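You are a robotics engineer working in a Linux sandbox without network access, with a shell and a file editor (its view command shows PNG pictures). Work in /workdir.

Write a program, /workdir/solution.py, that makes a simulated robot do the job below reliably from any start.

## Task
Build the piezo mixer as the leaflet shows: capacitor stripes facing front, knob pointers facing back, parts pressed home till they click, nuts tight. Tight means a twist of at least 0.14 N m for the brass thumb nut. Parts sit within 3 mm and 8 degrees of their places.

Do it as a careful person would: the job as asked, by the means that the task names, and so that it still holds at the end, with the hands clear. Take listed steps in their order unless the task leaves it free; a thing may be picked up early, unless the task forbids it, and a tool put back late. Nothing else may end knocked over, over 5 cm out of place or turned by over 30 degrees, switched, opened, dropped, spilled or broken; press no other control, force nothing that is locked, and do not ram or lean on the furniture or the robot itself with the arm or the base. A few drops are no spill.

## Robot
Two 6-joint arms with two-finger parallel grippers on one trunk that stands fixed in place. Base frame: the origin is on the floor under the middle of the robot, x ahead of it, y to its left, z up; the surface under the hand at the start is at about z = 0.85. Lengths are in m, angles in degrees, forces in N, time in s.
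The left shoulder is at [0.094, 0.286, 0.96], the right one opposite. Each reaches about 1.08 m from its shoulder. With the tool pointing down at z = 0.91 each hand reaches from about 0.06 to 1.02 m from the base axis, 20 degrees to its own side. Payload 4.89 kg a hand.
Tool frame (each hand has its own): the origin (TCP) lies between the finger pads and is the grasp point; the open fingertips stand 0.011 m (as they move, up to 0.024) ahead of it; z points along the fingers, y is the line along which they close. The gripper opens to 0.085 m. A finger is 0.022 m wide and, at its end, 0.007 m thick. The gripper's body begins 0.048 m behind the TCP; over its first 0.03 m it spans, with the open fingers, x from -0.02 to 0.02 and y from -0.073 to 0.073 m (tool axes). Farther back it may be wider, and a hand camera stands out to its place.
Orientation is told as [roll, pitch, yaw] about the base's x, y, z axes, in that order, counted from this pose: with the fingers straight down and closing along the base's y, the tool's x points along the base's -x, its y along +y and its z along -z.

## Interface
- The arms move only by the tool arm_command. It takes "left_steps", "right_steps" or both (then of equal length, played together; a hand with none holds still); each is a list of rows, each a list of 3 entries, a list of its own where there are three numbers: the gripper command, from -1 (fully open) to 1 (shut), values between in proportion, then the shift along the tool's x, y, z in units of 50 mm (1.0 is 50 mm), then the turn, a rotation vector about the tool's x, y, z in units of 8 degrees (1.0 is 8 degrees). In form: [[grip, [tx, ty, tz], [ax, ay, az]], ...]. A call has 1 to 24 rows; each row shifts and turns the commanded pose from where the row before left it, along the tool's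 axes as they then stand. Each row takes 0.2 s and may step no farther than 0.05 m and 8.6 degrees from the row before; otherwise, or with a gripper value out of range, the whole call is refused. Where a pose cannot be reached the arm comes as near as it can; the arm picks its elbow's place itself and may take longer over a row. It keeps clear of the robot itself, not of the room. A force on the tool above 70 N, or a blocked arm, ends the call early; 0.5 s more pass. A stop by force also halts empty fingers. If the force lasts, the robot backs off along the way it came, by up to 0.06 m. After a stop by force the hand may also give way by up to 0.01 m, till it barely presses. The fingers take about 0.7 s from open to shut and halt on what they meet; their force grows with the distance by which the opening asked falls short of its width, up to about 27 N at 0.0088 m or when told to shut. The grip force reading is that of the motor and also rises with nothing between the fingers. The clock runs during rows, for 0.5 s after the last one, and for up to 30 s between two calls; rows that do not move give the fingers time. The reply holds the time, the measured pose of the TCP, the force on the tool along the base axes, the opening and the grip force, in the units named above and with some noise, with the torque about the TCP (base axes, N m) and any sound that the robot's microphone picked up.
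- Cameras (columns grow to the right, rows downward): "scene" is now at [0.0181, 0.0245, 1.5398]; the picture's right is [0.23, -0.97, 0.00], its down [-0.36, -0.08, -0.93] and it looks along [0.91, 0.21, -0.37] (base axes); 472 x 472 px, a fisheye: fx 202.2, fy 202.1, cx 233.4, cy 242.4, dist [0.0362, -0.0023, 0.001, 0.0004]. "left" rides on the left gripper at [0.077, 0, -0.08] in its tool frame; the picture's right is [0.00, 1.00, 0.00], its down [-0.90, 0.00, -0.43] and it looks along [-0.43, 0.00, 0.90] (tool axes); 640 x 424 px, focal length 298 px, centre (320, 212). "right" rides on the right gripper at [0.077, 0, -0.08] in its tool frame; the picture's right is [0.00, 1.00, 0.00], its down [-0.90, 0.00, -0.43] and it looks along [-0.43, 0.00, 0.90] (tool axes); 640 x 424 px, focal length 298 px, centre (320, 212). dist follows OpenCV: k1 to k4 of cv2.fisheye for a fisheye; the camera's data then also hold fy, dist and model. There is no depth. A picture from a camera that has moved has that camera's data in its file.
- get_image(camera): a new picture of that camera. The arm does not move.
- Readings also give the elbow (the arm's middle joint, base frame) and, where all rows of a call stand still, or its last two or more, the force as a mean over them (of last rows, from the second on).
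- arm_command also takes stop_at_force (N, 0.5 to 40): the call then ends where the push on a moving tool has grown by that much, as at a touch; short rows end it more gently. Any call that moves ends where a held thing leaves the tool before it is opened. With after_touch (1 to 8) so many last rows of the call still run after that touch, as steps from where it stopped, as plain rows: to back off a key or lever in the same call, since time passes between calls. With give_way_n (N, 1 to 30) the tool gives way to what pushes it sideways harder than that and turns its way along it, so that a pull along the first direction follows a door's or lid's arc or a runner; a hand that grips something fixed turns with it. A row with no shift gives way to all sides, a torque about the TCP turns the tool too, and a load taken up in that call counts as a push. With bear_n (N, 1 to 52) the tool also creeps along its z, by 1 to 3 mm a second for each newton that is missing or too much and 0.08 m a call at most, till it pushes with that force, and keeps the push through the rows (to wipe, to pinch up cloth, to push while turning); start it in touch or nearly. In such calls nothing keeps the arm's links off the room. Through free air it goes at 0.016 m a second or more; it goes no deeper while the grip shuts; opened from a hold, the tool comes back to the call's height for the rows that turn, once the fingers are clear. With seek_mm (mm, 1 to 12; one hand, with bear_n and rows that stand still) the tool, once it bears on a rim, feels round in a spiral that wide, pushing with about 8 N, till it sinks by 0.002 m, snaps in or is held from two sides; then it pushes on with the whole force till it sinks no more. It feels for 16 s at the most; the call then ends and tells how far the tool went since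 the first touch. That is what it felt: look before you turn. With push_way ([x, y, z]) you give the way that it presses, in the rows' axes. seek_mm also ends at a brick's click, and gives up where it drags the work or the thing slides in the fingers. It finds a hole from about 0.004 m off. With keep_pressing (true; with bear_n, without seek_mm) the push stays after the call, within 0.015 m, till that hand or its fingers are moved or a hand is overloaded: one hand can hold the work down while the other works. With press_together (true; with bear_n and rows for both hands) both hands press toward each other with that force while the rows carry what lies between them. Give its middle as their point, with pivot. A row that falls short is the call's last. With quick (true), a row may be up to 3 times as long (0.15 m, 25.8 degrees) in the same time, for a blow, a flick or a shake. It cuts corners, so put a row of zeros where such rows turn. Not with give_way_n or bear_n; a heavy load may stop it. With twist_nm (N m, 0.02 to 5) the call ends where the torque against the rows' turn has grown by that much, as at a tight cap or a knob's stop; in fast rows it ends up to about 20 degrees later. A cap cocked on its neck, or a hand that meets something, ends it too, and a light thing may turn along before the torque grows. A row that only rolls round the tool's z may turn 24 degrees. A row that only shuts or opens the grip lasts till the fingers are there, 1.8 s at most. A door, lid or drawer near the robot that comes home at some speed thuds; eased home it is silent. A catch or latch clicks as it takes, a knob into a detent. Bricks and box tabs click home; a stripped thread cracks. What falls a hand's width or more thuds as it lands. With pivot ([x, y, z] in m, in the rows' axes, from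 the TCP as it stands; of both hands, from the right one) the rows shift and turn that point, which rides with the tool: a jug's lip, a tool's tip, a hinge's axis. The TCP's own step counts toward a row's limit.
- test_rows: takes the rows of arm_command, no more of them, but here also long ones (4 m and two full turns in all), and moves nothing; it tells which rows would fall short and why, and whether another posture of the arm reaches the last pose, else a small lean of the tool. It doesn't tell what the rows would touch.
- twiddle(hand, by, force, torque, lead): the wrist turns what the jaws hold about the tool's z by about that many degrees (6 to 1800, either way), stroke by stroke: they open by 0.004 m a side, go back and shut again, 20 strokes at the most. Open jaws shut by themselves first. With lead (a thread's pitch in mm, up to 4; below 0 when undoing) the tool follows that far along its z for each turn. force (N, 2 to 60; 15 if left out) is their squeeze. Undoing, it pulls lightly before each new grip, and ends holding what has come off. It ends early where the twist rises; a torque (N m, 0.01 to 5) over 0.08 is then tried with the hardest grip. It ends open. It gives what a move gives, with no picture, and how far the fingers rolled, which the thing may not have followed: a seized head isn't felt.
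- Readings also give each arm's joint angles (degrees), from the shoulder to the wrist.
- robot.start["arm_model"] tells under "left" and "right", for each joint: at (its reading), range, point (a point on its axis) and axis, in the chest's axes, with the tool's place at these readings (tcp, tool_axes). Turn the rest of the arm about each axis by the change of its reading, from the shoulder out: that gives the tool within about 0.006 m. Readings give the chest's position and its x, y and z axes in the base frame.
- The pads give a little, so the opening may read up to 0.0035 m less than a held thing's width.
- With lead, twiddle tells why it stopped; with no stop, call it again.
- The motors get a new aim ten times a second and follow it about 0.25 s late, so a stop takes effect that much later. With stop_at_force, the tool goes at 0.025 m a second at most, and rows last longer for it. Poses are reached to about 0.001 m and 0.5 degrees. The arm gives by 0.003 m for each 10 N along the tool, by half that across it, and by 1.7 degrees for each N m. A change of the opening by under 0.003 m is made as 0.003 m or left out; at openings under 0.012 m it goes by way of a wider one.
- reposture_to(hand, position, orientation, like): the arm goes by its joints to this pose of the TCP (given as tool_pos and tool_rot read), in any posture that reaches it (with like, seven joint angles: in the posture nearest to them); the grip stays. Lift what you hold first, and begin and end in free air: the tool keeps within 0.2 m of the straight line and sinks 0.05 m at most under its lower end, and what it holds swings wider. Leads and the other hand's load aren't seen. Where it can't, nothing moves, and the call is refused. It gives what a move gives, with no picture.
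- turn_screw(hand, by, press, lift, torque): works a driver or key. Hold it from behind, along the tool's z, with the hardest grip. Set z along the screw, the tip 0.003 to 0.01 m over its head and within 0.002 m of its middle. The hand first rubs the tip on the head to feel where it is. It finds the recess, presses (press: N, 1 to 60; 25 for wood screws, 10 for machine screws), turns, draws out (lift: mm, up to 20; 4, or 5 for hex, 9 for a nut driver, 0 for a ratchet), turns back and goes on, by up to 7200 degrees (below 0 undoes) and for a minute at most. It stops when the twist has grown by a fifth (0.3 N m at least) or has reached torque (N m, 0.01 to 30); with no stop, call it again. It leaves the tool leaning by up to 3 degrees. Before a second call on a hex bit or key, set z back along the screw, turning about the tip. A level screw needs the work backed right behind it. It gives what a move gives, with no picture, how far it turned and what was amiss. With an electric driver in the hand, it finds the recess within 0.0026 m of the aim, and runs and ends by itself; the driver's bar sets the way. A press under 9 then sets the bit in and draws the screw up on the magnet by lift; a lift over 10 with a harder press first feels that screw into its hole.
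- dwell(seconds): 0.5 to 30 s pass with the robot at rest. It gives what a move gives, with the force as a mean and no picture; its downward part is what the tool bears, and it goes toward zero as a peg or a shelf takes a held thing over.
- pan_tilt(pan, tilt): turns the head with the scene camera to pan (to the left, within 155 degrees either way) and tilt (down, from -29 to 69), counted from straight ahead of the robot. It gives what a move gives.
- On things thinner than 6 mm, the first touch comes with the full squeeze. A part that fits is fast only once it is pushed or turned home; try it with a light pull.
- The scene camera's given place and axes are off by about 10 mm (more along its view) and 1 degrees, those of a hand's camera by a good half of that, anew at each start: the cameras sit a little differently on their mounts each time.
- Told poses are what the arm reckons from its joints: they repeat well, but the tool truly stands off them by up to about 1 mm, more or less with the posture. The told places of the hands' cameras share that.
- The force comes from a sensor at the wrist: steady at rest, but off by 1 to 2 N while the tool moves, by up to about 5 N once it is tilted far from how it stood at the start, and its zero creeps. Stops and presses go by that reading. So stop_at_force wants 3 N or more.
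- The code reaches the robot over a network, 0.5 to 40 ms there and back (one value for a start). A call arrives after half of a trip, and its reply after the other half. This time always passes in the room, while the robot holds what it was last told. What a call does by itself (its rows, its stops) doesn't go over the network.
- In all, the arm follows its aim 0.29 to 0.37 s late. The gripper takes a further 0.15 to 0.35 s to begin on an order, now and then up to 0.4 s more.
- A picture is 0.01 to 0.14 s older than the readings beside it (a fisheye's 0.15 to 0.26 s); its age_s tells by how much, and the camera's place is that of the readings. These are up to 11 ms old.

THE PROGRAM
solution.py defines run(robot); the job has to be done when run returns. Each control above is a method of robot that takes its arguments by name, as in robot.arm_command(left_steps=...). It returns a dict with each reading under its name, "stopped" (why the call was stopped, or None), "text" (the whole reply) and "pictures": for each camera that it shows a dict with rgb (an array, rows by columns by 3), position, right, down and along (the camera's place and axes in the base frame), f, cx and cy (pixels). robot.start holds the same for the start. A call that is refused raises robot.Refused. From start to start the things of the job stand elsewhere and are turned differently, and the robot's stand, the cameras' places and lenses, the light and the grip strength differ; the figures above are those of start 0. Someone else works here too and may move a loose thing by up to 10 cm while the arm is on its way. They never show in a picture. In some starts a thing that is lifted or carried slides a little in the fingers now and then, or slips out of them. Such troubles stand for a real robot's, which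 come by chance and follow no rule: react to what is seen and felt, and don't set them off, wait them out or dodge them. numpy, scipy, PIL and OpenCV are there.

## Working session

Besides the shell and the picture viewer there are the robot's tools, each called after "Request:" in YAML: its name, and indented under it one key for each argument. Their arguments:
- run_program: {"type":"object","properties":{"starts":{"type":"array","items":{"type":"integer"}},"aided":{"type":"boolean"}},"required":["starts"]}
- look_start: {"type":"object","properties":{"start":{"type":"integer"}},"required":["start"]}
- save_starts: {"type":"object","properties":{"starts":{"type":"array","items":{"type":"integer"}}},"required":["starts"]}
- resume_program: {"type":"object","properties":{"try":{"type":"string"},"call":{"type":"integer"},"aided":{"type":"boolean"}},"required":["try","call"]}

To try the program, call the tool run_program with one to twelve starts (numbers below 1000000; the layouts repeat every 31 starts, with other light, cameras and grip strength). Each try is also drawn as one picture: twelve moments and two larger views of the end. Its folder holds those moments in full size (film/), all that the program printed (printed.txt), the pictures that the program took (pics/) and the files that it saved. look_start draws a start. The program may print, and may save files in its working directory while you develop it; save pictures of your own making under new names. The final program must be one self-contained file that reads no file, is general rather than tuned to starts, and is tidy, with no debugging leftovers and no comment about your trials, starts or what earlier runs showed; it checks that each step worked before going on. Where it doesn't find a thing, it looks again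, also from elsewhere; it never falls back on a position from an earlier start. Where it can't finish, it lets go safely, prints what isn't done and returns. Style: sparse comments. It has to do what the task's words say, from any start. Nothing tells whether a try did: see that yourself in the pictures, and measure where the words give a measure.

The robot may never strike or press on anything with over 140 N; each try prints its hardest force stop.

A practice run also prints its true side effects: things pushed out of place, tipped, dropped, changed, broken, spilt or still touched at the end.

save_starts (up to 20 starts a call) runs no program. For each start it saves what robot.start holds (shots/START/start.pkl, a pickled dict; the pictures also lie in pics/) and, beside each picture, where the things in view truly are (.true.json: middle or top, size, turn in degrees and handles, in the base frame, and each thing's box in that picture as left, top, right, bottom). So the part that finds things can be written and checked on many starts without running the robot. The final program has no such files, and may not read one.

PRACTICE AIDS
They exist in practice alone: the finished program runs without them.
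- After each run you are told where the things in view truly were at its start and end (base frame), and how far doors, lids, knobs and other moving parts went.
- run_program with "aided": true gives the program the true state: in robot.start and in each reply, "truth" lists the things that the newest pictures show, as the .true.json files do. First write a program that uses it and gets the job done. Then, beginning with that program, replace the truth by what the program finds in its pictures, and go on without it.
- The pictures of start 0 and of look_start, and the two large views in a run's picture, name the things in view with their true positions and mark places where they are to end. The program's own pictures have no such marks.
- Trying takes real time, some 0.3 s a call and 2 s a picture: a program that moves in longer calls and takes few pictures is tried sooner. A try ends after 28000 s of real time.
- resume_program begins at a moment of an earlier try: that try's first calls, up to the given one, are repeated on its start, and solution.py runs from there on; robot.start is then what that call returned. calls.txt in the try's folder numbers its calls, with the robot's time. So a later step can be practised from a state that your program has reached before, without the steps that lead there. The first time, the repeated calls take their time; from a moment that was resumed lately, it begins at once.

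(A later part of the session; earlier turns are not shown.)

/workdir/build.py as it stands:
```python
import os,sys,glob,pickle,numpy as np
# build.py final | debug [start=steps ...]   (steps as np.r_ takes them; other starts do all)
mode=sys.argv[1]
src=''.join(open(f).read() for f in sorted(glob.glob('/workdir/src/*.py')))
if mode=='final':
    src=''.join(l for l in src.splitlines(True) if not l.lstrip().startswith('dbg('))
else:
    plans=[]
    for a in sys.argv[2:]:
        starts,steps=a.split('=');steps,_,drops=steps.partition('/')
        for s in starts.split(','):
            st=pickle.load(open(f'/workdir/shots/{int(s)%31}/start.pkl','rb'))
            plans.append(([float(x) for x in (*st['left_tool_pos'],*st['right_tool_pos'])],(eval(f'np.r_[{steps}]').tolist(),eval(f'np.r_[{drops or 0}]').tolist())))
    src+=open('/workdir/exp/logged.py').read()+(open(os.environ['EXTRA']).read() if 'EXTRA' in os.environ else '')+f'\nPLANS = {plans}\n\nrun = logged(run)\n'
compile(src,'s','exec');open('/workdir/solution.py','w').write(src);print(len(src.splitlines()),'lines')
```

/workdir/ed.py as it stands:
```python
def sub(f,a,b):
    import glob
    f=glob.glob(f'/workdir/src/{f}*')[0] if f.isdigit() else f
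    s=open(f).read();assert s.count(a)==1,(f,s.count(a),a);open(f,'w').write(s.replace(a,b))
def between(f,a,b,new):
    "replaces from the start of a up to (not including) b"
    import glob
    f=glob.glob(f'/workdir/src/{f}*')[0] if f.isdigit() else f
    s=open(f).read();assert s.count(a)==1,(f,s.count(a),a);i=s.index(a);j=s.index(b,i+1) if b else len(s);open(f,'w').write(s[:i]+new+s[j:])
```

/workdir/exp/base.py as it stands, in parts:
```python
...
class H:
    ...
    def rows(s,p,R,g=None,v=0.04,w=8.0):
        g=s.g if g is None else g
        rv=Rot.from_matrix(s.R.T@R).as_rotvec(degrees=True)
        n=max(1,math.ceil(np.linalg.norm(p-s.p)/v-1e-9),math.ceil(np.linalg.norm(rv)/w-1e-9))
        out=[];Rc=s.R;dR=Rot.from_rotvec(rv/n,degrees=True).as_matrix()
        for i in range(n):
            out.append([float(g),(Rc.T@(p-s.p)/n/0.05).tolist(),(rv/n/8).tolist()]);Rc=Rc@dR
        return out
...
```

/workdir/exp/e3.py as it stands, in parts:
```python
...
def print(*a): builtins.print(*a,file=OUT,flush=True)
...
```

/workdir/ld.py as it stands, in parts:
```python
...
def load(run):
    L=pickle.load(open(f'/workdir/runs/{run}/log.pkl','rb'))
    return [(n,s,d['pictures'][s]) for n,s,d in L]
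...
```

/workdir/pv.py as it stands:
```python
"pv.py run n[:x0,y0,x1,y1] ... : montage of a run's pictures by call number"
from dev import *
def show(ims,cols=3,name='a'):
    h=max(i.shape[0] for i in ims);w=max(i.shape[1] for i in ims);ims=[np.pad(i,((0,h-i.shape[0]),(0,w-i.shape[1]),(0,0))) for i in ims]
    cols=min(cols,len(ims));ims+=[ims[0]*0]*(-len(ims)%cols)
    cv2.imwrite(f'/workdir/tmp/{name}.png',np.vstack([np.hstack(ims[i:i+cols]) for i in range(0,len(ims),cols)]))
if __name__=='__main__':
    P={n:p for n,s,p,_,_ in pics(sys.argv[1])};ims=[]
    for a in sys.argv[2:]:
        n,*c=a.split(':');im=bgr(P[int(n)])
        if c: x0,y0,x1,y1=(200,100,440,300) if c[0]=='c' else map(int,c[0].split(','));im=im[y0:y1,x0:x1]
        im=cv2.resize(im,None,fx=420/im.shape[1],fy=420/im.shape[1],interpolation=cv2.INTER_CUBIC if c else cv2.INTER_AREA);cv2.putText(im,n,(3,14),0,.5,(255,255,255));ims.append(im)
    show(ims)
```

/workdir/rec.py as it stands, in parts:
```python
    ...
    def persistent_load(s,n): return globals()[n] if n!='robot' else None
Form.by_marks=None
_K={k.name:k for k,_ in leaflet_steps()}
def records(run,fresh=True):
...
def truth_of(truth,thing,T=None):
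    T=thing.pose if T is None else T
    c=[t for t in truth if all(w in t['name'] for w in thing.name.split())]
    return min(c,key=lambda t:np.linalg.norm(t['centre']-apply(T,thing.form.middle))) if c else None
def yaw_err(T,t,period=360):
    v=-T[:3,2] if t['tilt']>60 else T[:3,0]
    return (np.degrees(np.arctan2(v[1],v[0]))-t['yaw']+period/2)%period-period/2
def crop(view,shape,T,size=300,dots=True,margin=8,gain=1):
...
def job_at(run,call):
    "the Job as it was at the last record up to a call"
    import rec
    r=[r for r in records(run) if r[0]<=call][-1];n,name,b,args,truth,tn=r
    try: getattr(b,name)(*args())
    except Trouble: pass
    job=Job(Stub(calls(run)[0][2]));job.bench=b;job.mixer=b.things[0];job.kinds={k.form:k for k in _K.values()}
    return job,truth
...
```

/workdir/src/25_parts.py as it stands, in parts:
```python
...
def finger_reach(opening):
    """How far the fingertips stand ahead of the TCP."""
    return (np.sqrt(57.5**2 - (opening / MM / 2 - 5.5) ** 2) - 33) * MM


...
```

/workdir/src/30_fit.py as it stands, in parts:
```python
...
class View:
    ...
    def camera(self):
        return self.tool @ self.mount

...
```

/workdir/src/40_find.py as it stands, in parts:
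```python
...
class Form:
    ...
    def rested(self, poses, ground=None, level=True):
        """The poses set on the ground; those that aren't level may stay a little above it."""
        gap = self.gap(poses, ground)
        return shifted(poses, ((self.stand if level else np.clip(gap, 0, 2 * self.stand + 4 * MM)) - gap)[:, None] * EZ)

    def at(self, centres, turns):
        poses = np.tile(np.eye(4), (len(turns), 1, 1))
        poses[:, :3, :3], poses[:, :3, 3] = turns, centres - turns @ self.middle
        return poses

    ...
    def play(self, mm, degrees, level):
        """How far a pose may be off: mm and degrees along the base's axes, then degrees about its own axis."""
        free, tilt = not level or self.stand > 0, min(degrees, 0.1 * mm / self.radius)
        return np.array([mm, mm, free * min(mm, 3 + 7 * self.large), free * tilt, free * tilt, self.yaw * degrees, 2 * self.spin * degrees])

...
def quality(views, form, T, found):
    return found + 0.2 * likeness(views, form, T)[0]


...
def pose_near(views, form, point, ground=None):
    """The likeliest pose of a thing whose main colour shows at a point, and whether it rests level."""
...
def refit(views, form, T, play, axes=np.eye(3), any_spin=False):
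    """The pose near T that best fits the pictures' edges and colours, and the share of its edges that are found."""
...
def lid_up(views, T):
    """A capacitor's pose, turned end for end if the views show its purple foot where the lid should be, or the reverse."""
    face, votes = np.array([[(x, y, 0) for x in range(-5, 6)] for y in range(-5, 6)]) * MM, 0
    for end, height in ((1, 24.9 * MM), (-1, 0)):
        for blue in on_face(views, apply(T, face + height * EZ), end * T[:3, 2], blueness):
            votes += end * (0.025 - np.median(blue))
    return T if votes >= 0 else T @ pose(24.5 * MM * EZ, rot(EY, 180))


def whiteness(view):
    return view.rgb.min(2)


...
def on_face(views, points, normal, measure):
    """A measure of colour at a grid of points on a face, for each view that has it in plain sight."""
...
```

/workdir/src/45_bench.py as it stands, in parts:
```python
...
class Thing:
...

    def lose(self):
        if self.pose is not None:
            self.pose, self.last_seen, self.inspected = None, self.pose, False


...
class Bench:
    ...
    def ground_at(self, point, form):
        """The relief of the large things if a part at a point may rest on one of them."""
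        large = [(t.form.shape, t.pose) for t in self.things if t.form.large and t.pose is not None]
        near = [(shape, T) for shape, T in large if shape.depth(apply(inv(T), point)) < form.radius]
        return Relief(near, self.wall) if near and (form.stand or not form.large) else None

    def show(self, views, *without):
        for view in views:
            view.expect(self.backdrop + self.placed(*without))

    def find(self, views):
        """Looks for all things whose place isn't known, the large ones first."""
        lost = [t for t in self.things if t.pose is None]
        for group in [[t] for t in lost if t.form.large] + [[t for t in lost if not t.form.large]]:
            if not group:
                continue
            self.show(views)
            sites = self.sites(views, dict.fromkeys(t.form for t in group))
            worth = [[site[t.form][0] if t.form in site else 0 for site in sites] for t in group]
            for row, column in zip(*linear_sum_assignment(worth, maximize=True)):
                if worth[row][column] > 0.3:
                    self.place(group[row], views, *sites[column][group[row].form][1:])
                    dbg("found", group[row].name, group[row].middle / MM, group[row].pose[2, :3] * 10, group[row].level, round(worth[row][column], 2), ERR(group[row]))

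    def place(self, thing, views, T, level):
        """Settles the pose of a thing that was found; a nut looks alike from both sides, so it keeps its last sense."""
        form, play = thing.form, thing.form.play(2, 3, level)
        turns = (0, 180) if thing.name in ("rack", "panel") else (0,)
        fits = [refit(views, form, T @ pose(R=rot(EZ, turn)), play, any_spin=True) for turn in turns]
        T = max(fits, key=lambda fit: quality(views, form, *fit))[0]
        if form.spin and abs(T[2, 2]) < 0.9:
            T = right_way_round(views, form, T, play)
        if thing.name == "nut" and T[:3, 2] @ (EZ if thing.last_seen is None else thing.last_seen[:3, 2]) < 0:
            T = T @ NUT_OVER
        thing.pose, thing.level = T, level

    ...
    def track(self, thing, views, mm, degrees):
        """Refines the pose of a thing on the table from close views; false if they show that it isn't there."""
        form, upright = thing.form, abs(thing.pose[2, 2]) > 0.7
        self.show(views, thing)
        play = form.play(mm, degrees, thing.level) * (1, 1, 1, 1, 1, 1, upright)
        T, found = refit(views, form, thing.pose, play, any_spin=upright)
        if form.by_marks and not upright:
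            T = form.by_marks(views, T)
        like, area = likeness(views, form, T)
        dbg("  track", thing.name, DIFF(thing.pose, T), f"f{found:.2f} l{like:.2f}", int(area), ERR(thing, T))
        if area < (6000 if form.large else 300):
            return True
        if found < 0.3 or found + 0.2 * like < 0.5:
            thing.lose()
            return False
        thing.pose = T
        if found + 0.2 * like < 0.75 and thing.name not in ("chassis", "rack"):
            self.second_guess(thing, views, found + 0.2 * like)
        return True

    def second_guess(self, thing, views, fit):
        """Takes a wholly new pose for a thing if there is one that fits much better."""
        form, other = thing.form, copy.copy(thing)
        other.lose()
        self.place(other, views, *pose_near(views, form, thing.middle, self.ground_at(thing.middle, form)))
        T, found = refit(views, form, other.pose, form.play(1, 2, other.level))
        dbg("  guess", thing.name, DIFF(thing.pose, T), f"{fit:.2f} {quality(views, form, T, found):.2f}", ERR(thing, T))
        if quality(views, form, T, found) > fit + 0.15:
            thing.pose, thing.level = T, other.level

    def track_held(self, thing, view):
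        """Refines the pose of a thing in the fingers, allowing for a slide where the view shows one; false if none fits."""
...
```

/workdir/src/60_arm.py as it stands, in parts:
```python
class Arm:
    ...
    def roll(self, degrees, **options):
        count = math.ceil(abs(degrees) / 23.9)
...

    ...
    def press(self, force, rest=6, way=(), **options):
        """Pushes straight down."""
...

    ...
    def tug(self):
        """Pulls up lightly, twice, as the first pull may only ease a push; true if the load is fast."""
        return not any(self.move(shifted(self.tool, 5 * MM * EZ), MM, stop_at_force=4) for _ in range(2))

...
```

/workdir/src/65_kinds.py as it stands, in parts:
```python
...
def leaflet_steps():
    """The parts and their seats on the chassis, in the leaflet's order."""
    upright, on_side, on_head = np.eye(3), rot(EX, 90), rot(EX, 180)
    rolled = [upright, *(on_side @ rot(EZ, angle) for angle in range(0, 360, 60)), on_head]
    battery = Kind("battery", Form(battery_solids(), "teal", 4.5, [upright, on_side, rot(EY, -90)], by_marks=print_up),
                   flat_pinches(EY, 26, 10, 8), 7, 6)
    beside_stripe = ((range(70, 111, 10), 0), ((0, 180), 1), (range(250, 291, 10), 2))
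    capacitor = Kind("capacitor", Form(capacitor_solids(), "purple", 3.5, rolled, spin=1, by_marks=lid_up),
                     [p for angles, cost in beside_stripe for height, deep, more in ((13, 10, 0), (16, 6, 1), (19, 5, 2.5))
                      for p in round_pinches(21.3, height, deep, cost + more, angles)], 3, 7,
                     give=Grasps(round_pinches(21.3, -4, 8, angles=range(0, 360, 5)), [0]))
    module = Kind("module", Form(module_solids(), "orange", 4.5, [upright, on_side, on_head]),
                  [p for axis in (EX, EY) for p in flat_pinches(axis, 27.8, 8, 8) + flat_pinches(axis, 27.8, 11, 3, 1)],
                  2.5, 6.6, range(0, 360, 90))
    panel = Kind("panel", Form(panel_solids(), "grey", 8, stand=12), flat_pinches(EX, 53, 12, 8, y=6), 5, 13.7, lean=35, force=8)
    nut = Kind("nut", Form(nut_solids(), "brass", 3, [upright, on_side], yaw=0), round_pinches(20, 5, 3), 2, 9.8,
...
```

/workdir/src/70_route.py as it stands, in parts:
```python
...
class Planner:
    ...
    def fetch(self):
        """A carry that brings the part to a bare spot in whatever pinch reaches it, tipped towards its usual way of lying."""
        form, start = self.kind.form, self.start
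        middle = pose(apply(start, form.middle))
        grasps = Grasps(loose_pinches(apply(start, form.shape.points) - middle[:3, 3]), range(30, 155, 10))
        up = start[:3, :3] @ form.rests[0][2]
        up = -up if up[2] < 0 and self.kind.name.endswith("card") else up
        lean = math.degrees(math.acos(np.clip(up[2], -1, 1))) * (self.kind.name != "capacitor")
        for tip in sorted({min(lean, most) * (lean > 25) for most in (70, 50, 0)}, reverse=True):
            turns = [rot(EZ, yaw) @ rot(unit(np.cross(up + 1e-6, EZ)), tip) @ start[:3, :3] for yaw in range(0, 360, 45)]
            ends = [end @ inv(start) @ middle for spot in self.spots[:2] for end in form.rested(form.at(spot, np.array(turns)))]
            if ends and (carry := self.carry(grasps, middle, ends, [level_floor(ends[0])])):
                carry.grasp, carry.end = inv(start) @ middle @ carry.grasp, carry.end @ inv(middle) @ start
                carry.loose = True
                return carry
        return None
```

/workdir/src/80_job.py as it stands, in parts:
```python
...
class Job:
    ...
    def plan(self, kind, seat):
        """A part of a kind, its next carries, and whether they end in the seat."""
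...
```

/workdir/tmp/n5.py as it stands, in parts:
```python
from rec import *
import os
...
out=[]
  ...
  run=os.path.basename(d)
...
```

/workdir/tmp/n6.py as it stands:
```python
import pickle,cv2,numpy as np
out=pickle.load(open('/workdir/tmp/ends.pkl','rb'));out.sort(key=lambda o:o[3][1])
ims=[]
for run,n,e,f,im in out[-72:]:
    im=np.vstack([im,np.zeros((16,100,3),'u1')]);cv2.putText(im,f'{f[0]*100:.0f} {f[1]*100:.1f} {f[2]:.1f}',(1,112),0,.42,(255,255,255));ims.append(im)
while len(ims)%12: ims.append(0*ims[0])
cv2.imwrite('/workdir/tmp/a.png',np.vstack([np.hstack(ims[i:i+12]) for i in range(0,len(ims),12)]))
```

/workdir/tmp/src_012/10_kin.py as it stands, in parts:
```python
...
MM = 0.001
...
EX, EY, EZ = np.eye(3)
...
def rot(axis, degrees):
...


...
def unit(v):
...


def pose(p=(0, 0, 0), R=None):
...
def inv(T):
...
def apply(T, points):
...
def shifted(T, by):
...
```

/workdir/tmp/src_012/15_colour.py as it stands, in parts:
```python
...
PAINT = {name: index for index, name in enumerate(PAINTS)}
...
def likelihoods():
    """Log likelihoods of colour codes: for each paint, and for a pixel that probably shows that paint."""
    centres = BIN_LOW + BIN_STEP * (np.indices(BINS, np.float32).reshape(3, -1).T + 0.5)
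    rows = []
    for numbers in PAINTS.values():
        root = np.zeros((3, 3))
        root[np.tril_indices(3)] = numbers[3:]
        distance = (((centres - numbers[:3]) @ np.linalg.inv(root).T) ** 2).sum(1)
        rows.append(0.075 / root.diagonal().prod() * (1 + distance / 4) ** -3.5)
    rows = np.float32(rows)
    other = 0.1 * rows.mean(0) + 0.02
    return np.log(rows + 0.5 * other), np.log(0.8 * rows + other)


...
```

```bash
cd /workdir && export OMP_NUM_THREADS=1 PYTHONPATH=/workdir:$PYTHONPATH; sed -i 's/^Form.by_marks=None/Form.by_marks=None;Bench.backdrop=[]/' rec.py; time python tmp/n5.py 2>&1 | tail -3; python tmp/n6.py
```

```text
55
real	0m27.780s
user	0m23.574s
sys	0m2.857s
```

View /workdir/tmp/a.png

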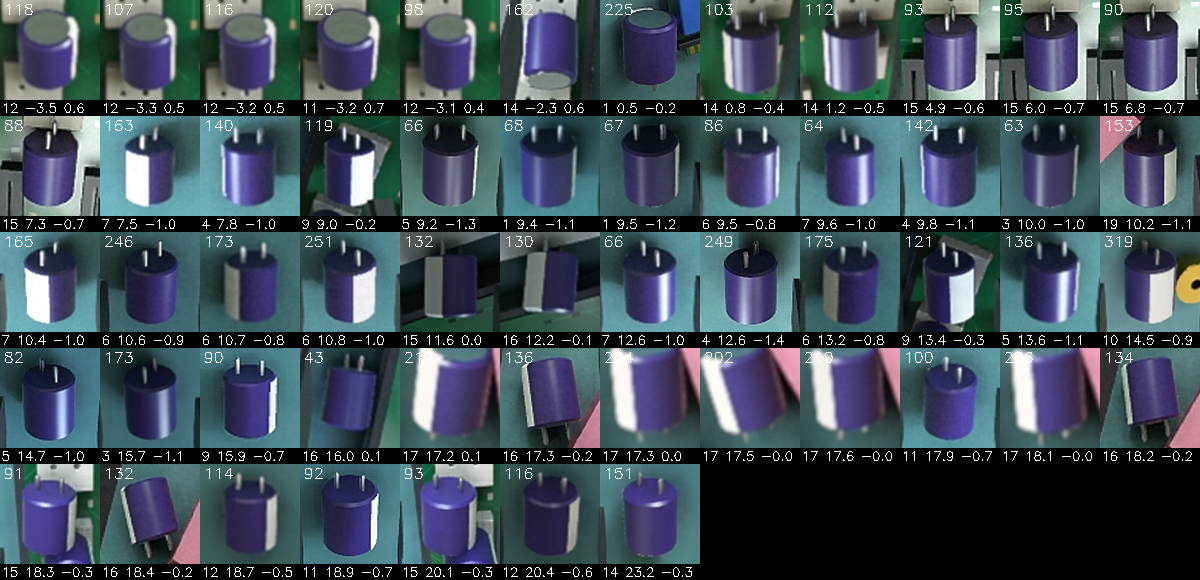

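```bash
cd /workdir && export OMP_NUM_THREADS=1 PYTHONPATH=/workdir:$PYTHONPATH; python - <<'E'
from ed import *
sub('40','''            votes += end * (0.025 - np.median(blue))''','''            votes += end * (int(np.median(blue) < 0.002) - int(np.median(blue) > 0.035))''')
sub('15','''    rows = np.float32(rows)
''','''    rows = np.float32(rows)
    rows[PAINT["lid"]] += 0.4 * rows[PAINT["mat"]]  # The lid is a mirror.
''')
E
python build.py debug; cat > tmp/n7.py <<'E'
from rec import *
import os
for d in sorted(glob.glob('runs/019_*')+glob.glob('runs/02*')):
  run=os.path.basename(d)
  try: R=records(run)
  except Exception as e: continue
  for n,name,b,args,truth,tn in R:
    if tn and tn not in('chassis','rack','panel') and name=='track':
        a=args();t=a[0]
        if t.level: continue
        views=a[1];f=t.form;b.show(views,t)
        T,fo=refit(views,f,t.pose,f.play(a[2],a[3],False)*(1,1,1,1,1,1,abs(t.pose[2,2])>.7),any_spin=abs(t.pose[2,2])>.7)
        o=copy.copy(t);o.lose();b.place(o,views,*pose_near(views,f,t.middle,b.ground_at(t.middle,f)))
        X,fx=refit(views,f,o.pose,f.play(1,2,o.level));tr=truth_of(truth,t)
        if tr is None: continue
        e=lambda T:f"{np.linalg.norm(apply(T,f.middle)-tr['centre'])*1000:.0f}mm/{np.degrees(np.arccos(np.clip(T[2,2],-1,1))):.0f}"
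        print(run[:3],run[9:],n,tn[:8],f"true {tr['tilt']:.0f} old {e(T)} {quality(views,f,T,fo):.2f} new {e(X)} {'L' if o.level else '-'} {quality(views,f,X,fx)-quality(views,f,T,fo):+.2f}")
E
time python tmp/n7.py 2>&1 | tail -70
```

```text
2237 lines
019 14 43 capacito true 90 old 6mm/119 0.87 new 6mm/107 - +0.06
019 14 45 capacito true 90 old 6mm/117 0.85 new 0mm/90 L +0.31
019 14 58 capacito true 90 old 1mm/92 1.10 new 1mm/90 L -0.01
019 14 60 capacito true 90 old 1mm/91 1.07 new 1mm/90 L +0.02
020 27 91 capacito true 53 old 7mm/129 0.89 new 5mm/157 - +0.00
020 27 93 capacito true 53 old 7mm/129 0.88 new 4mm/153 - +0.06
020 30 88 capacito true 97 old 1mm/94 1.04 new 13mm/23 - -0.27
020 30 90 capacito true 97 old 2mm/100 1.03 new 13mm/23 - -0.36
020 30 93 capacito true 97 old 2mm/100 1.03 new 3mm/90 L -0.12
020 30 95 capacito true 97 old 2mm/100 1.02 new 18mm/0 L -0.42
020 30 132 capacito true 90 old 9mm/143 0.94 new 1mm/90 L +0.30
020 30 134 capacito true 90 old 9mm/134 0.92 new 2mm/90 L +0.33
020 30 136 capacito true 90 old 9mm/138 0.87 new 1mm/90 L +0.36
020 30 151 capacito true 90 old 3mm/93 1.18 new 1mm/90 L -0.04
020 30 153 capacito true 90 old 3mm/93 1.14 new 1mm/90 L -0.03
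020 30 291 yellow c true 180 old 1mm/178 0.95 new 2mm/175 - +0.01
020 30 293 yellow c true 180 old 1mm/177 0.88 new 5mm/180 L -0.03
020 45 201 module true 1 old 3mm/18 0.93 new 6mm/175 - +0.07
020 45 203 module true 1 old 3mm/18 0.88 new 6mm/76 - -0.08
021 43 119 capacito true 90 old 1mm/89 0.85 new 1mm/90 L -0.01
021 43 121 capacito true 90 old 1mm/89 0.83 new 1mm/90 L +0.01
021 43 262 yellow c true 106 old 2mm/107 1.12 new 3mm/103 - -0.09
021 43 264 yellow c true 106 old 1mm/107 1.10 new 1mm/108 - +0.02
021 45 98 capacito true 67 old 6mm/108 0.93 new 10mm/169 - -0.17
021 45 101 capacito true 67 old 2mm/72 0.83 new 2mm/46 - -0.00
021 45 103 capacito true 67 old 3mm/72 0.80 new 4mm/80 - -0.12
021 45 107 capacito true 67 old 7mm/108 0.92 new 6mm/180 L -0.18
021 45 110 capacito true 67 old 2mm/70 0.85 new 2mm/57 - -0.01
021 45 112 capacito true 67 old 3mm/71 0.81 new 5mm/44 - -0.09
021 45 116 capacito true 67 old 7mm/108 0.90 new 7mm/74 - -0.22
021 45 118 capacito true 67 old 1mm/66 0.81 new 4mm/36 - -0.26
021 45 120 capacito true 67 old 2mm/65 0.84 new 3mm/49 - -0.20
021 45 202 capacito true 90 old 10mm/148 0.92 new 2mm/90 L -0.07
021 45 204 capacito true 90 old 11mm/153 0.78 new 2mm/90 L +0.13
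021 45 206 capacito true 90 old 12mm/156 0.95 new 1mm/90 L -0.03
021 45 208 capacito true 90 old 12mm/156 0.83 new 1mm/90 L -0.01
021 45 210 capacito true 90 old 11mm/151 0.88 new 1mm/90 L -0.04
021 45 212 capacito true 90 old 12mm/153 0.79 new 13mm/180 L -0.18
021 45 227 capacito true 90 old 3mm/101 1.10 new 2mm/90 L +0.01
021 45 229 capacito true 90 old 3mm/100 0.87 new 1mm/90 L +0.21
real	1m6.041s
user	1m4.261s
sys	0m1.699s
```

```bash
cd /workdir && export OMP_NUM_THREADS=1 PYTHONPATH=/workdir:$PYTHONPATH; python - <<'E'
from ed import *
sub('45','''        if found + 0.2 * like < 0.75 and thing.name not in ("chassis", "rack"):''','''        if (found + 0.2 * like < 0.75 or not thing.level) and thing.name not in ("chassis", "rack"):''')
sub('45','''        """Takes a wholly new pose for a thing if there is one that fits much better."""''','''        """Takes a wholly new pose for a thing if there is one that fits much better, or as well and rests level."""''')
sub('45','''> fit + 0.15:''','''> fit + (-0.05 if other.level and not thing.level else 0.15):''')
E
python build.py debug; cat > tmp/n8.py <<'E'
from rec import *
import os
out=[]
for d in sorted(glob.glob('runs/019_*')+glob.glob('runs/02*')):
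  run=os.path.basename(d)
  try: R=records(run)
  except Exception as e: continue
  for n,name,b,args,truth,tn in R:
    if tn=='capacitor' and name=='track':
        a=args();t=a[0];tr=truth_of(truth,t)
        if t.pose[2,2]<.9 or not tr or tr['tilt']>5: continue
        b.show(a[1],t);v=a[1][0];T0=t.pose
        out.append((run,n,v,T0,tr,a[2],a[3]))
import io
class P(pickle.Pickler): pass
pickle.dump(out,open('tmp/caps.pkl','wb'));print(len(out))
E
time python tmp/n8.py 2>&1 | tail -3; ls -la tmp/caps.pkl; df -h /workdir | tail -1
```

```text
2237 lines
118
-rw-r--r-- 1 agent agent 996719009 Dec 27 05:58 tmp/caps.pkl
/dev/vda        252G   16G   66G  20% /
real	0m15.382s
user	0m13.726s
sys	0m1.581s
```

```bash
cd /workdir && export OMP_NUM_THREADS=1 PYTHONPATH=/workdir:$PYTHONPATH; rm tmp/caps.pkl; cat > tmp/capset.py <<'E'
from rec import *
import os
def capset():
  for d in sorted(glob.glob('runs/019_*')+glob.glob('runs/02*')):
    run=os.path.basename(d)
    try: R=records(run)
    except Exception as e: continue
    for n,name,b,args,truth,tn in R:
      if tn=='capacitor' and name=='track':
        a=args();t=a[0];tr=truth_of(truth,t)
        if t.pose[2,2]<.9 or not tr or tr['tilt']>5: continue
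        b.show(a[1],t)
        yield run,n,a[1][0],t,tr,a[2],a[3]
def side(v,T):
    "angle of the stripe from the direction to the camera, and camera elevation"
    e=apply(inv(T),v.camera[:3,3])-12e-3*EZ
    return (np.degrees(np.arctan2(e[1],e[0]))+90+180)%360-180,np.degrees(np.arcsin(unit(e)[2]))
E
cat > tmp/n9.py <<'E'
from tmp.capset import *
rows=[];ims=[]
for run,n,v,t,tr,mm,deg in capset():
    f=t.form;T,fo=refit([v],f,t.pose,f.play(mm,deg,True),any_spin=True)
    s,el=side(v,T);e0,e1=yaw_err(t.pose,tr),yaw_err(T,tr)
    rows.append((s,el,mm,e0,e1))
    if abs(e1)>3.3 and mm<2:
        print(run,n,f'{s:.0f} {el:.0f} {e0:.1f} {e1:.1f} f{fo:.2f}')
        ims+=[crop(v,f.shape,T,margin=4),crop(v,f.shape,T@pose(R=rot(EZ,-e1)),margin=4)]
r=np.array(rows)
for lo,hi in((-180,-135),(-135,-100),(-100,-45),(-45,45),(45,100),(100,135),(135,180)):
  for mm in (3,1.5):
    k=(r[:,0]>=lo)&(r[:,0]<hi)&(r[:,2]==mm)
    if k.any(): print(lo,hi,mm,k.sum(),'before %.1f±%.1f after %.1f±%.1f'%(r[k,3].mean(),r[k,3].std(),r[k,4].mean(),r[k,4].std()),'el',r[k,1].mean().round())
show(ims[:12],4)
E
python tmp/n9.py 2>&1 | tail -30
```

```text
019_start15 59 87 48 2.2 3.4 f0.67
019_start2 63 88 50 2.1 4.2 f0.73
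019_start21 60 88 46 1.8 3.9 f0.63
020_start17 82 -83 74 0.6 -13.5 f0.70
020_start23 59 90 44 2.6 4.7 f0.73
020_start27 57 90 49 7.2 8.1 f0.65
021_start43 81 -86 76 -2.9 -3.6 f0.77
021_start45 64 -92 70 -5.5 -6.4 f0.69
021_start59 80 -92 70 -2.7 -3.5 f0.71
-135 -100 3 1 before -13.5±0.0 after 0.1±0.0 el 77.0
-135 -100 1.5 1 before 0.1±0.0 after 0.2±0.0 el 76.0
-100 -45 3 10 before 2.6±2.3 after -2.5±2.8 el 76.0
-100 -45 1.5 8 before -1.9±2.0 after -3.8±4.2 el 72.0
-45 45 3 32 before 1.7±1.6 after 0.2±0.9 el 65.0
-45 45 1.5 32 before 0.2±0.9 after -0.2±0.8 el 58.0
45 100 3 17 before 1.4±2.3 after 1.9±1.8 el 57.0
45 100 1.5 17 before 1.7±1.7 after 2.3±2.1 el 48.0
```

View /workdir/tmp/a.png

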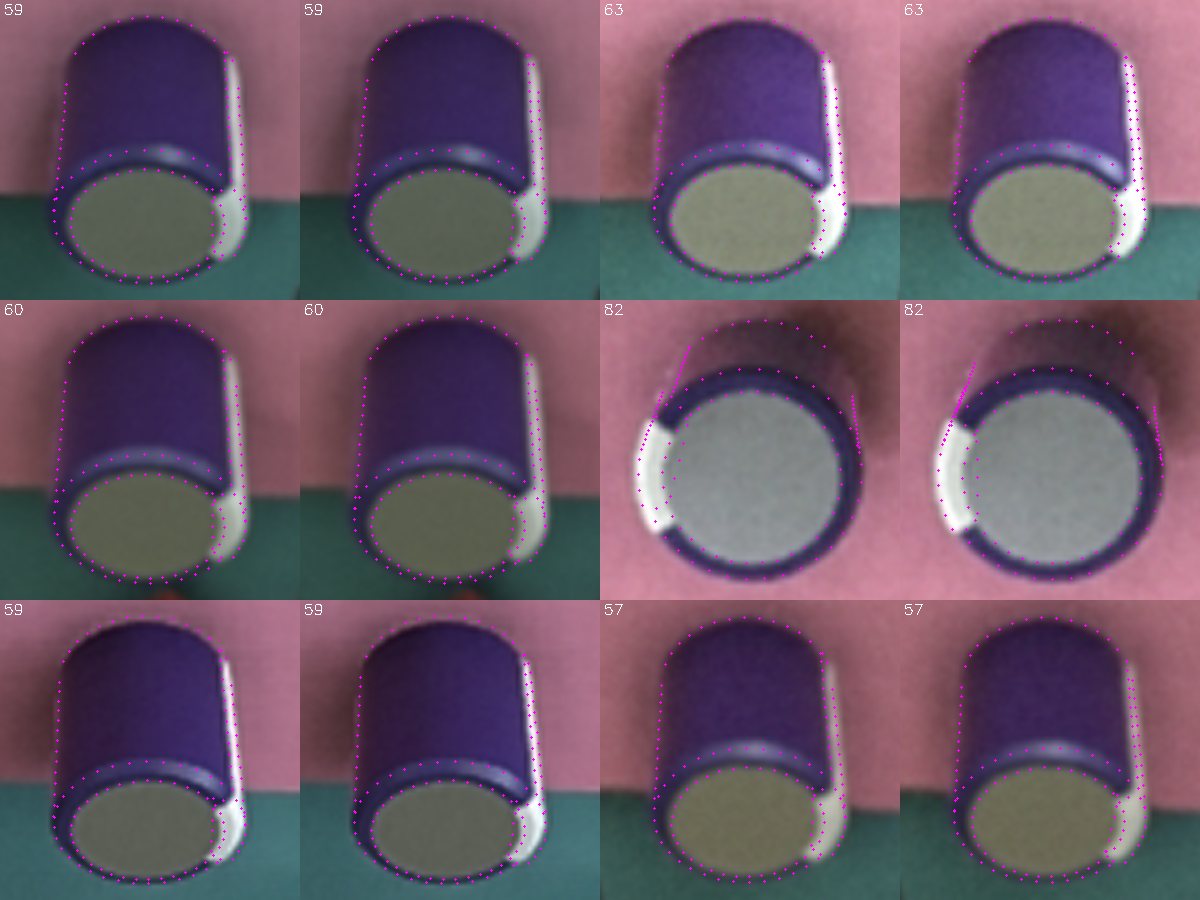

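```bash
cd /workdir && export OMP_NUM_THREADS=1 PYTHONPATH=/workdir:$PYTHONPATH; cat > tmp/n10.py <<'E'
from tmp.capset import *
out=[]
A=np.radians(np.arange(360))
for run,n,v,t,tr,mm,deg in capset():
    f=t.form;T,fo=refit([v],f,t.pose,f.play(mm,deg,True),any_spin=True)
    s,el=side(v,T);P={}
    for r in (9.0,9.4,9.8,10.2):
      for z in (24.0,24.5,24.9):
        ring=np.stack([r*np.sin(A),-r*np.cos(A),0*A+z],-1)[None]*MM
        w=on_face([v],apply(T,ring),T[:3,2],whiteness)
        if w: P[r,z]=w[0][0]
    out.append((run,n,s,el,mm,yaw_err(T,tr),P))
pickle.dump(out,open('tmp/rings.pkl','wb'))
E
python tmp/n10.py; cat > tmp/n11.py <<'E'
import pickle,numpy as np
out=pickle.load(open('/workdir/tmp/rings.pkl','rb'));print(len(out),sum(bool(o[6]) for o in out))
def est(w,d=5):
    rise=np.roll(w,-d)-np.roll(w,d)
    sc=np.array([np.roll(rise,h)-np.roll(rise,-h) for h in np.arange(27,37)])
    h,a=np.unravel_index(sc.argmax(),sc.shape)
    return (a+180)%360-180,h+27,sc.max()
for k in out[0][6]:
  for name,fn in(('lin',lambda w:w),('log',lambda w:np.log(w+20))):
    R=np.array([(o[2],o[5]+est(fn(o[6][k]))[0],*est(fn(o[6][k]))[1:]) for o in out if k in o[6]])
    print(k,name,' | '.join('%.1f±%.1f'%(R[m,1].mean(),R[m,1].std()) for m in (R[:,0]<-45,abs(R[:,0])<45,R[:,0]>45)),'max',abs(R[:,1]).max().round(1),'half',R[:,2].mean().round(1),'minscore',R[:,3].min().round(1))
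E
python tmp/n11.py
```

```text
118 118
(9.0, 24.0) lin 1.7±0.7 | -0.4±1.1 | -3.4±1.0 max 5.3 half 32.3 minscore 119.3
(9.0, 24.0) log 1.7±0.7 | -0.4±1.2 | -3.1±1.1 max 5.3 half 32.8 minscore 1.0
(9.0, 24.5) lin 1.2±0.7 | -0.1±0.7 | -1.5±0.9 max 3.3 half 32.1 minscore 135.4
(9.0, 24.5) log 1.0±0.6 | -0.1±0.8 | -1.2±0.9 max 3.3 half 32.4 minscore 1.1
(9.0, 24.9) lin 0.5±0.6 | 0.1±0.6 | 0.1±0.7 max 2.2 half 31.6 minscore 145.8
(9.0, 24.9) log 0.5±0.6 | 0.0±0.7 | 0.1±0.8 max 2.2 half 32.1 minscore 1.1
(9.4, 24.0) lin 1.9±0.7 | -0.4±1.3 | -3.7±1.1 max 6.3 half 32.4 minscore 156.4
(9.4, 24.0) log 1.8±0.6 | -0.5±1.4 | -3.7±1.1 max 6.3 half 32.9 minscore 1.4
(9.4, 24.5) lin 1.3±0.7 | -0.1±0.9 | -1.6±1.1 max 3.8 half 32.1 minscore 176.9
(9.4, 24.5) log 1.2±0.6 | -0.1±1.0 | -1.7±1.1 max 3.8 half 32.6 minscore 1.5
(9.4, 24.9) lin 0.7±0.7 | 0.1±0.7 | 0.1±0.9 max 2.8 half 31.8 minscore 175.8
(9.4, 24.9) log 0.6±0.6 | 0.1±0.6 | -0.1±1.0 max 2.2 half 32.3 minscore 1.5
(9.8, 24.0) lin 1.9±0.6 | -0.4±1.2 | -3.5±1.2 max 5.8 half 32.5 minscore 176.8
(9.8, 24.0) log 1.7±0.4 | -0.4±1.4 | -3.6±1.2 max 5.8 half 32.9 minscore 1.4
(9.8, 24.5) lin 1.1±0.6 | -0.2±0.9 | -1.6±0.9 max 3.4 half 31.9 minscore 185.7
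(9.8, 24.5) log 1.1±0.7 | -0.1±1.0 | -1.8±0.9 max 3.4 half 32.4 minscore 1.4
(9.8, 24.9) lin 0.4±0.6 | 0.0±0.7 | 0.2±0.7 max 2.4 half 31.7 minscore 173.4
(9.8, 24.9) log 0.4±0.6 | -0.0±0.9 | -0.1±1.0 max 2.0 half 32.1 minscore 1.4
(10.2, 24.0) lin 1.6±0.8 | -0.2±1.1 | -2.9±0.9 max 4.8 half 32.3 minscore 182.7
(10.2, 24.0) log 1.5±1.0 | -0.3±1.2 | -3.1±1.0 max 4.8 half 32.8 minscore 1.3
(10.2, 24.5) lin 0.7±0.6 | -0.1±0.8 | -0.7±0.8 max 2.8 half 31.8 minscore 168.3
(10.2, 24.5) log 0.5±0.7 | -0.1±0.9 | -1.2±0.8 max 2.8 half 32.3 minscore 1.3
(10.2, 24.9) lin 0.2±0.6 | -0.1±0.9 | 1.0±0.9 max 2.7 half 31.3 minscore 160.3
(10.2, 24.9) log 0.0±0.7 | -0.0±0.8 | 0.5±0.8 max 2.7 half 31.8 minscore 1.3
```

```bash
cd /workdir && export OMP_NUM_THREADS=1 PYTHONPATH=/workdir:$PYTHONPATH; python - <<'E'
from ed import *
sub('40','''def whiteness(view):''','''def striped(views, T):
    """A capacitor's pose, right way up and turned to where the stripe laps over the rim of its lid, if the views show that."""
    T, angles = lid_up(views, T), np.radians([range(360)])
    ring = np.dstack([9.6 * np.sin(angles), -9.6 * np.cos(angles), 24.9 + 0 * angles]) * MM
    arcs = [np.zeros(360)]
    for white in on_face(views, apply(T, ring), T[:3, 2], whiteness):
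        rise = np.roll(white[0], -5) - np.roll(white[0], 5)
        arcs += [np.roll(rise, half) - np.roll(rise, -half) for half in range(29, 36)]
    best = max(arcs, key=np.max)
    return T @ pose(R=rot(EZ, best.argmax())) if best.max() > 120 else T


def whiteness(view):''')
sub('65','by_marks=lid_up','by_marks=striped')
E
python build.py debug; cat > tmp/n12.py <<'E'
from rec import *
import os
rows=[]
for d in sorted(glob.glob('runs/019_*')+glob.glob('runs/02*')):
    run=os.path.basename(d)
    try: R=records(run)
    except Exception as e: continue
    for n,name,b,args,truth,tn in R:
      if tn=='capacitor' and name=='track_held':
        a=args();t=a[0];tr=truth_of(truth,t)
        if t.pose[2,2]<.9 or not tr or tr['tilt']>12: continue
        b.track_held(*a);T=t.pose;X=striped([a[1]],T)
        e=apply(inv(T),a[1].camera[:3,3]);s=(np.degrees(np.arctan2(e[1],e[0]))+270)%360-180
        rows.append((s,yaw_err(T,tr),yaw_err(X,tr),not np.array_equal(X,T)))
r=np.array(rows)
for m in (r[:,0]<-45,abs(r[:,0])<45,r[:,0]>45):
    k=m&(r[:,3]>0);print(m.sum(),k.sum(),'%.1f±%.1f -> %.1f±%.1f'%(r[k,1].mean(),r[k,1].std(),r[k,2].mean(),r[k,2].std()),np.sort(abs(r[k,1]))[-4:].round(1),np.sort(abs(r[k,2]))[-4:].round(1))
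E
python tmp/n12.py
```

```text
2249 lines
36 10 -0.9±3.1 -> 0.1±1.6 [2.1 2.9 6.2 6.4] [1.1 1.6 2.9 3.1]
111 58 -0.1±0.9 -> -0.3±1.5 [1.4 1.7 1.7 1.7] [2.7 2.7 2.8 3.1]
57 18 0.4±2.9 -> -9.3±23.9 [3.6 3.6 5.7 7.3] [ 4.2  5.5 76.3 76.9]
```

```bash
cd /workdir && export OMP_NUM_THREADS=1 PYTHONPATH=/workdir:$PYTHONPATH; python - <<'E'
from ed import *
between('40','''    arcs = [np.zeros(360)]
    for white in on_face(views, apply(T, ring)''','''def whiteness''','''    turns, arcs = np.arange(-25, 26), [np.zeros(1)]
    for white in on_face(views, apply(T, ring), T[:3, 2], whiteness):
        rise = np.roll(white[0], -5) - np.roll(white[0], 5)
        arcs += [rise[turns - half] - rise[turns + half] for half in range(29, 36)]
    best = max(arcs, key=np.max)
    return T @ pose(R=rot(EZ, turns[best.argmax()])) if best.max() > 120 else T


''')
sub('60','''        """Pulls up lightly, twice, as the first pull may only ease a push; true if the load is fast."""
''','''        """Eases off and pulls up lightly, twice, as the first pull may only end the push; true if the load is fast."""
        self.press(1, rest=5)
''')
sub('45','''            worth = [[site[t.form][0] if t.form in site else 0 for site in sites] for t in group]
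''','''            worth = [[t.claim(*site[t.form][:2]) if t.form in site else 0 for site in sites] for t in group]
''')
sub('45','''    def lose(self):''','''    def claim(self, fit, T):
        """Among things that look alike, the one last seen at a pose has the best claim to it."""
        middle = self.form.middle
        return fit + 0.01 * (self.last_seen is not None and np.linalg.norm(apply(T - self.last_seen, middle)) < 0.01)

    def lose(self):''')
sub('45','''(EZ if thing.last_seen is None else thing.last_seen[:3, 2]) < 0''','''(EZ if thing.last_seen is None else thing.last_seen[:3, 2] + 0.3 * EZ) < 0''')
E
grep -n "^def apply" -A3 src/10_kin.py; python build.py debug; cat > tmp/n13.py <<'E'
from rec import *
for call in (683,705,757,777,890,912):
    job,truth=job_at('021_start45',call);k,seat=leaflet_steps()[11];k=job.kinds[[f for f in job.kinds if job.kinds[f].name=='nut'][0]];t=time.time()
    print([(np.round(x.middle*1000),x.pose[2,2].round(1)) if x.pose is not None else None for x in job.bench.things if x.name=='nut'])
    thing,route,final=job.plan(k,seat);c=route[0]
    G=thing.pose@c.grasp;tip=G[:3,3]+finger_reach(c.width)*G[:3,2]
    print(call,final,c.arm.side,round(float(c.cost),1),c.loose,'z',G[:3,2].round(2),'tip-mid',((tip-thing.middle)@G[:3,:3]*1000).round(1),'end',c.end[2,:3].round(2),(c.end@c.grasp)[:3,2].round(2),round(time.time()-t,1),'s')
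E
python tmp/n13.py
```

```text
48:def apply(T, points):
49-    return np.asarray(points) @ T[:3, :3].T + T[:3, 3]
50-
51-
2255 lines
[(array([684.,   3., 855.]), np.float64(-1.0)), (array([698., -39., 860.]), np.float64(0.0)), (array([710.,  58., 916.]), np.float64(1.0))]
683 True left 0.9 False z [ 0.  0. -1.] tip-mid [ 0. -0.  3.] end [-0. -0.  1.] [ 0.  0. -1.] 0.1 s
[(array([491., -36., 860.]), np.float64(-0.0)), (array([698., -39., 860.]), np.float64(0.0))]
705 False left 4.3 True z [ 0.    0.64 -0.77] tip-mid [ 1.3  0.  -0. ] end [0.   0.34 0.94] [ 0.35 -0.35 -0.87] 1.2 s
[(array([491.,  30., 855.]), np.float64(-1.0)), (array([698., -39., 860.]), np.float64(0.0))]
757 False right 4.6 True z [-0.41 -0.49 -0.77] tip-mid [ 6.1  0.  -1. ] end [-0.78 -0.52 -0.34] [ 0.38  0.33 -0.86] 0.6 s
[(array([487.,  28., 860.]), np.float64(0.0)), (array([698., -39., 860.]), np.float64(0.0))]
777 False right 4.2 True z [-0.32 -0.38 -0.87] tip-mid [-1.2  0.  -0.2] end [-0.    0.34  0.94] [ 0.41  0.49 -0.77] 1.1 s
[(array([491.,  30., 855.]), np.float64(-1.0)), (array([698., -39., 860.]), np.float64(0.0))]
890 False left 4.6 True z [ 0.56 -0.32 -0.77] tip-mid [-6.2 -0.  -0.9] end [-0.06  0.94 -0.34] [-0.39  0.31 -0.86] 0.7 s
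[(array([490., -44., 860.]), np.float64(0.0)), (array([698., -39., 860.]), np.float64(0.0))]
912 False right 4.3 True z [-0.17 -0.47 -0.87] tip-mid [-1.2  0.  -0.2] end [ 0.   -0.34  0.94] [ 0.22  0.6  -0.77] 0.6 s
```

```bash
cd /workdir && export OMP_NUM_THREADS=1 PYTHONPATH=/workdir:$PYTHONPATH; python - <<'E'
from ed import *
sub('70','''            ends = [end @ inv(start) @ middle for spot in self.spots[:2] for end in form.rested(form.at(spot, np.array(turns)))]
''','''            ends = [shifted(end, 6 * MM * EZ) @ inv(start) @ middle
                    for spot in self.spots[:2] for end in form.rested(form.at(spot, np.array(turns)))]
''')
E
python build.py debug; python tmp/n13.py | grep -v "^\["
```

```text
2256 lines
683 True left 0.9 False z [ 0.  0. -1.] tip-mid [ 0. -0.  3.] end [-0. -0.  1.] [ 0.  0. -1.] 0.1 s
705 False left 2.9 True z [ 0.    0.64 -0.77] tip-mid [3.9 0.  4.4] end [0.   0.34 0.94] [ 0.35 -0.35 -0.87] 1.1 s
757 False right 4.1 True z [-0.32 -0.38 -0.87] tip-mid [ 5.1 -0.   0.1] end [-0.78 -0.52 -0.34] [ 0.47  0.44 -0.76] 0.6 s
777 False right 2.8 True z [-0.32 -0.38 -0.87] tip-mid [2.6 0.  4.4] end [-0.    0.34  0.94] [ 0.41  0.49 -0.77] 1.3 s
890 False left 4.1 True z [ 0.43 -0.25 -0.87] tip-mid [-5.1 -0.   0.1] end [-0.06  0.94 -0.34] [-0.52  0.38 -0.77] 0.7 s
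912 False right 2.9 True z [-0.17 -0.47 -0.87] tip-mid [2.6 0.  4.4] end [ 0.   -0.34  0.94] [ 0.22  0.6  -0.77] 0.7 s
```

```bash
cd /workdir && sed -i 's/\[:3, 2\] + 0.3 \* EZ) < 0/[:3, 2] + 0.2 * EZ) < 0/' src/45_bench.py && cat build.py | head -120
```

```text
import os,sys,glob,pickle,numpy as np
# build.py final | debug [start=steps ...]   (steps as np.r_ takes them; other starts do all)
mode=sys.argv[1]
src=''.join(open(f).read() for f in sorted(glob.glob('/workdir/src/*.py')))
if mode=='final':
    src=''.join(l for l in src.splitlines(True) if not l.lstrip().startswith('dbg('))
else:
    plans=[]
    for a in sys.argv[2:]:
        starts,steps=a.split('=');steps,_,drops=steps.partition('/')
        for s in starts.split(','):
            st=pickle.load(open(f'/workdir/shots/{int(s)%31}/start.pkl','rb'))
            plans.append(([float(x) for x in (*st['left_tool_pos'],*st['right_tool_pos'])],(eval(f'np.r_[{steps}]').tolist(),eval(f'np.r_[{drops or 0}]').tolist())))
    src+=open('/workdir/exp/logged.py').read()+(open(os.environ['EXTRA']).read() if 'EXTRA' in os.environ else '')+f'\nPLANS = {plans}\n\nrun = logged(run)\n'
compile(src,'s','exec');open('/workdir/solution.py','w').write(src);print(len(src.splitlines()),'lines')
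```

```bash
cd /workdir && cat exp/logged.py | tail -60
```

```text
    def light(a, twin):
        if isinstance(a, View):
            return ("view", a.n, a.side, a.mount, a.tint, list(a.hands), a.tool)
        return [light(x, twin) for x in a] if isinstance(a, list) else twin.get(a, a) if isinstance(a, Thing) else a

    def outer(bench, *a):
        b = copy.copy(bench)
        twin = {t: copy.copy(t) for t in bench.things}
        b.things = list(twin.values())
        truth = next((r["truth"] for _, _, r in _LOG[::-1] if r.get("truth")), [])
        _RECS.append((len(_LOG) - 1, name, b, [light(x, twin) for x in a], truth))
        return inner(bench, *a)
    setattr(cls, name, outer)


for _name in ("track", "track_held", "find"):
    _record(Bench, _name)
_view, _job_fit, _job_init = Arm.view, Job.fit, Job.__init__


def _numbered(arm, picture):
    view = _view(arm, picture)
    view.n, view.side = (0 if picture is arm.robot.start["pictures"].get(arm.side) else len(_LOG) - 1), arm.side
    return view


def _some_steps(job, robot):
    _job_init(job, robot)
    key = np.r_[robot.start["left_tool_pos"], robot.start["right_tool_pos"]]
    steps, drops = next((steps for at, steps in PLANS if np.abs(key - at).max() < 0.002), (range(18), [0]))
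    job.steps = [job.steps[i] for i in steps]
    robot._job, robot._drops, robot._left = job, (drops * 18)[:len(steps)], 0
    robot._limit = 500 + 130 * len(job.steps) + 100 * sum(robot._drops)


def _fit(job, kind, seat):
    job.robot._left = job.robot._drops.pop(0)
    return _job_fit(job, kind, seat)


Job.fit = _fit
_CHAOS = np.random.default_rng()


def _sabotage(robot, k):
    for arm in robot._job.arms:
        rows = k.get(arm.side + "_steps")
        if robot._left and rows and arm.load and len(k) == 1 and len(rows) >= 5:
            robot._left -= 1
            n = int(_CHAOS.integers(len(rows) // 3, len(rows) - 1))
            grip = float(np.clip(1 - (arm.width + 0.012) / 0.0425, -1, 1))
            k[arm.side + "_steps"] = rows[:n] + [[grip, *r[1:]] for r in rows[n:n + 3]]
            dbg("SABOTAGE", n, len(rows))
            robot._r.arm_command(**k)
            robot._r.dwell(seconds=0.5)
            k[arm.side + "_steps"] = [[1.0, [0, 0, 0], [0, 0, 0]]]


Arm.view, Job.__init__ = _numbered, _some_steps
```

```bash
cd /workdir && python build.py debug 14=1,2/2,2 12=8,9,10/0,3,2 1=8,9,10/0,3,2 23=1,2/1,2 27=1,2/0,2 28=8,9,13,14/0,2,1,1 4=0,3/3,3 8=4,5/2,2 10=8,13,17/0,3,2 17=8,9,10/0,2,3 && python -c "import solution"
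```

```text
2256 lines
```

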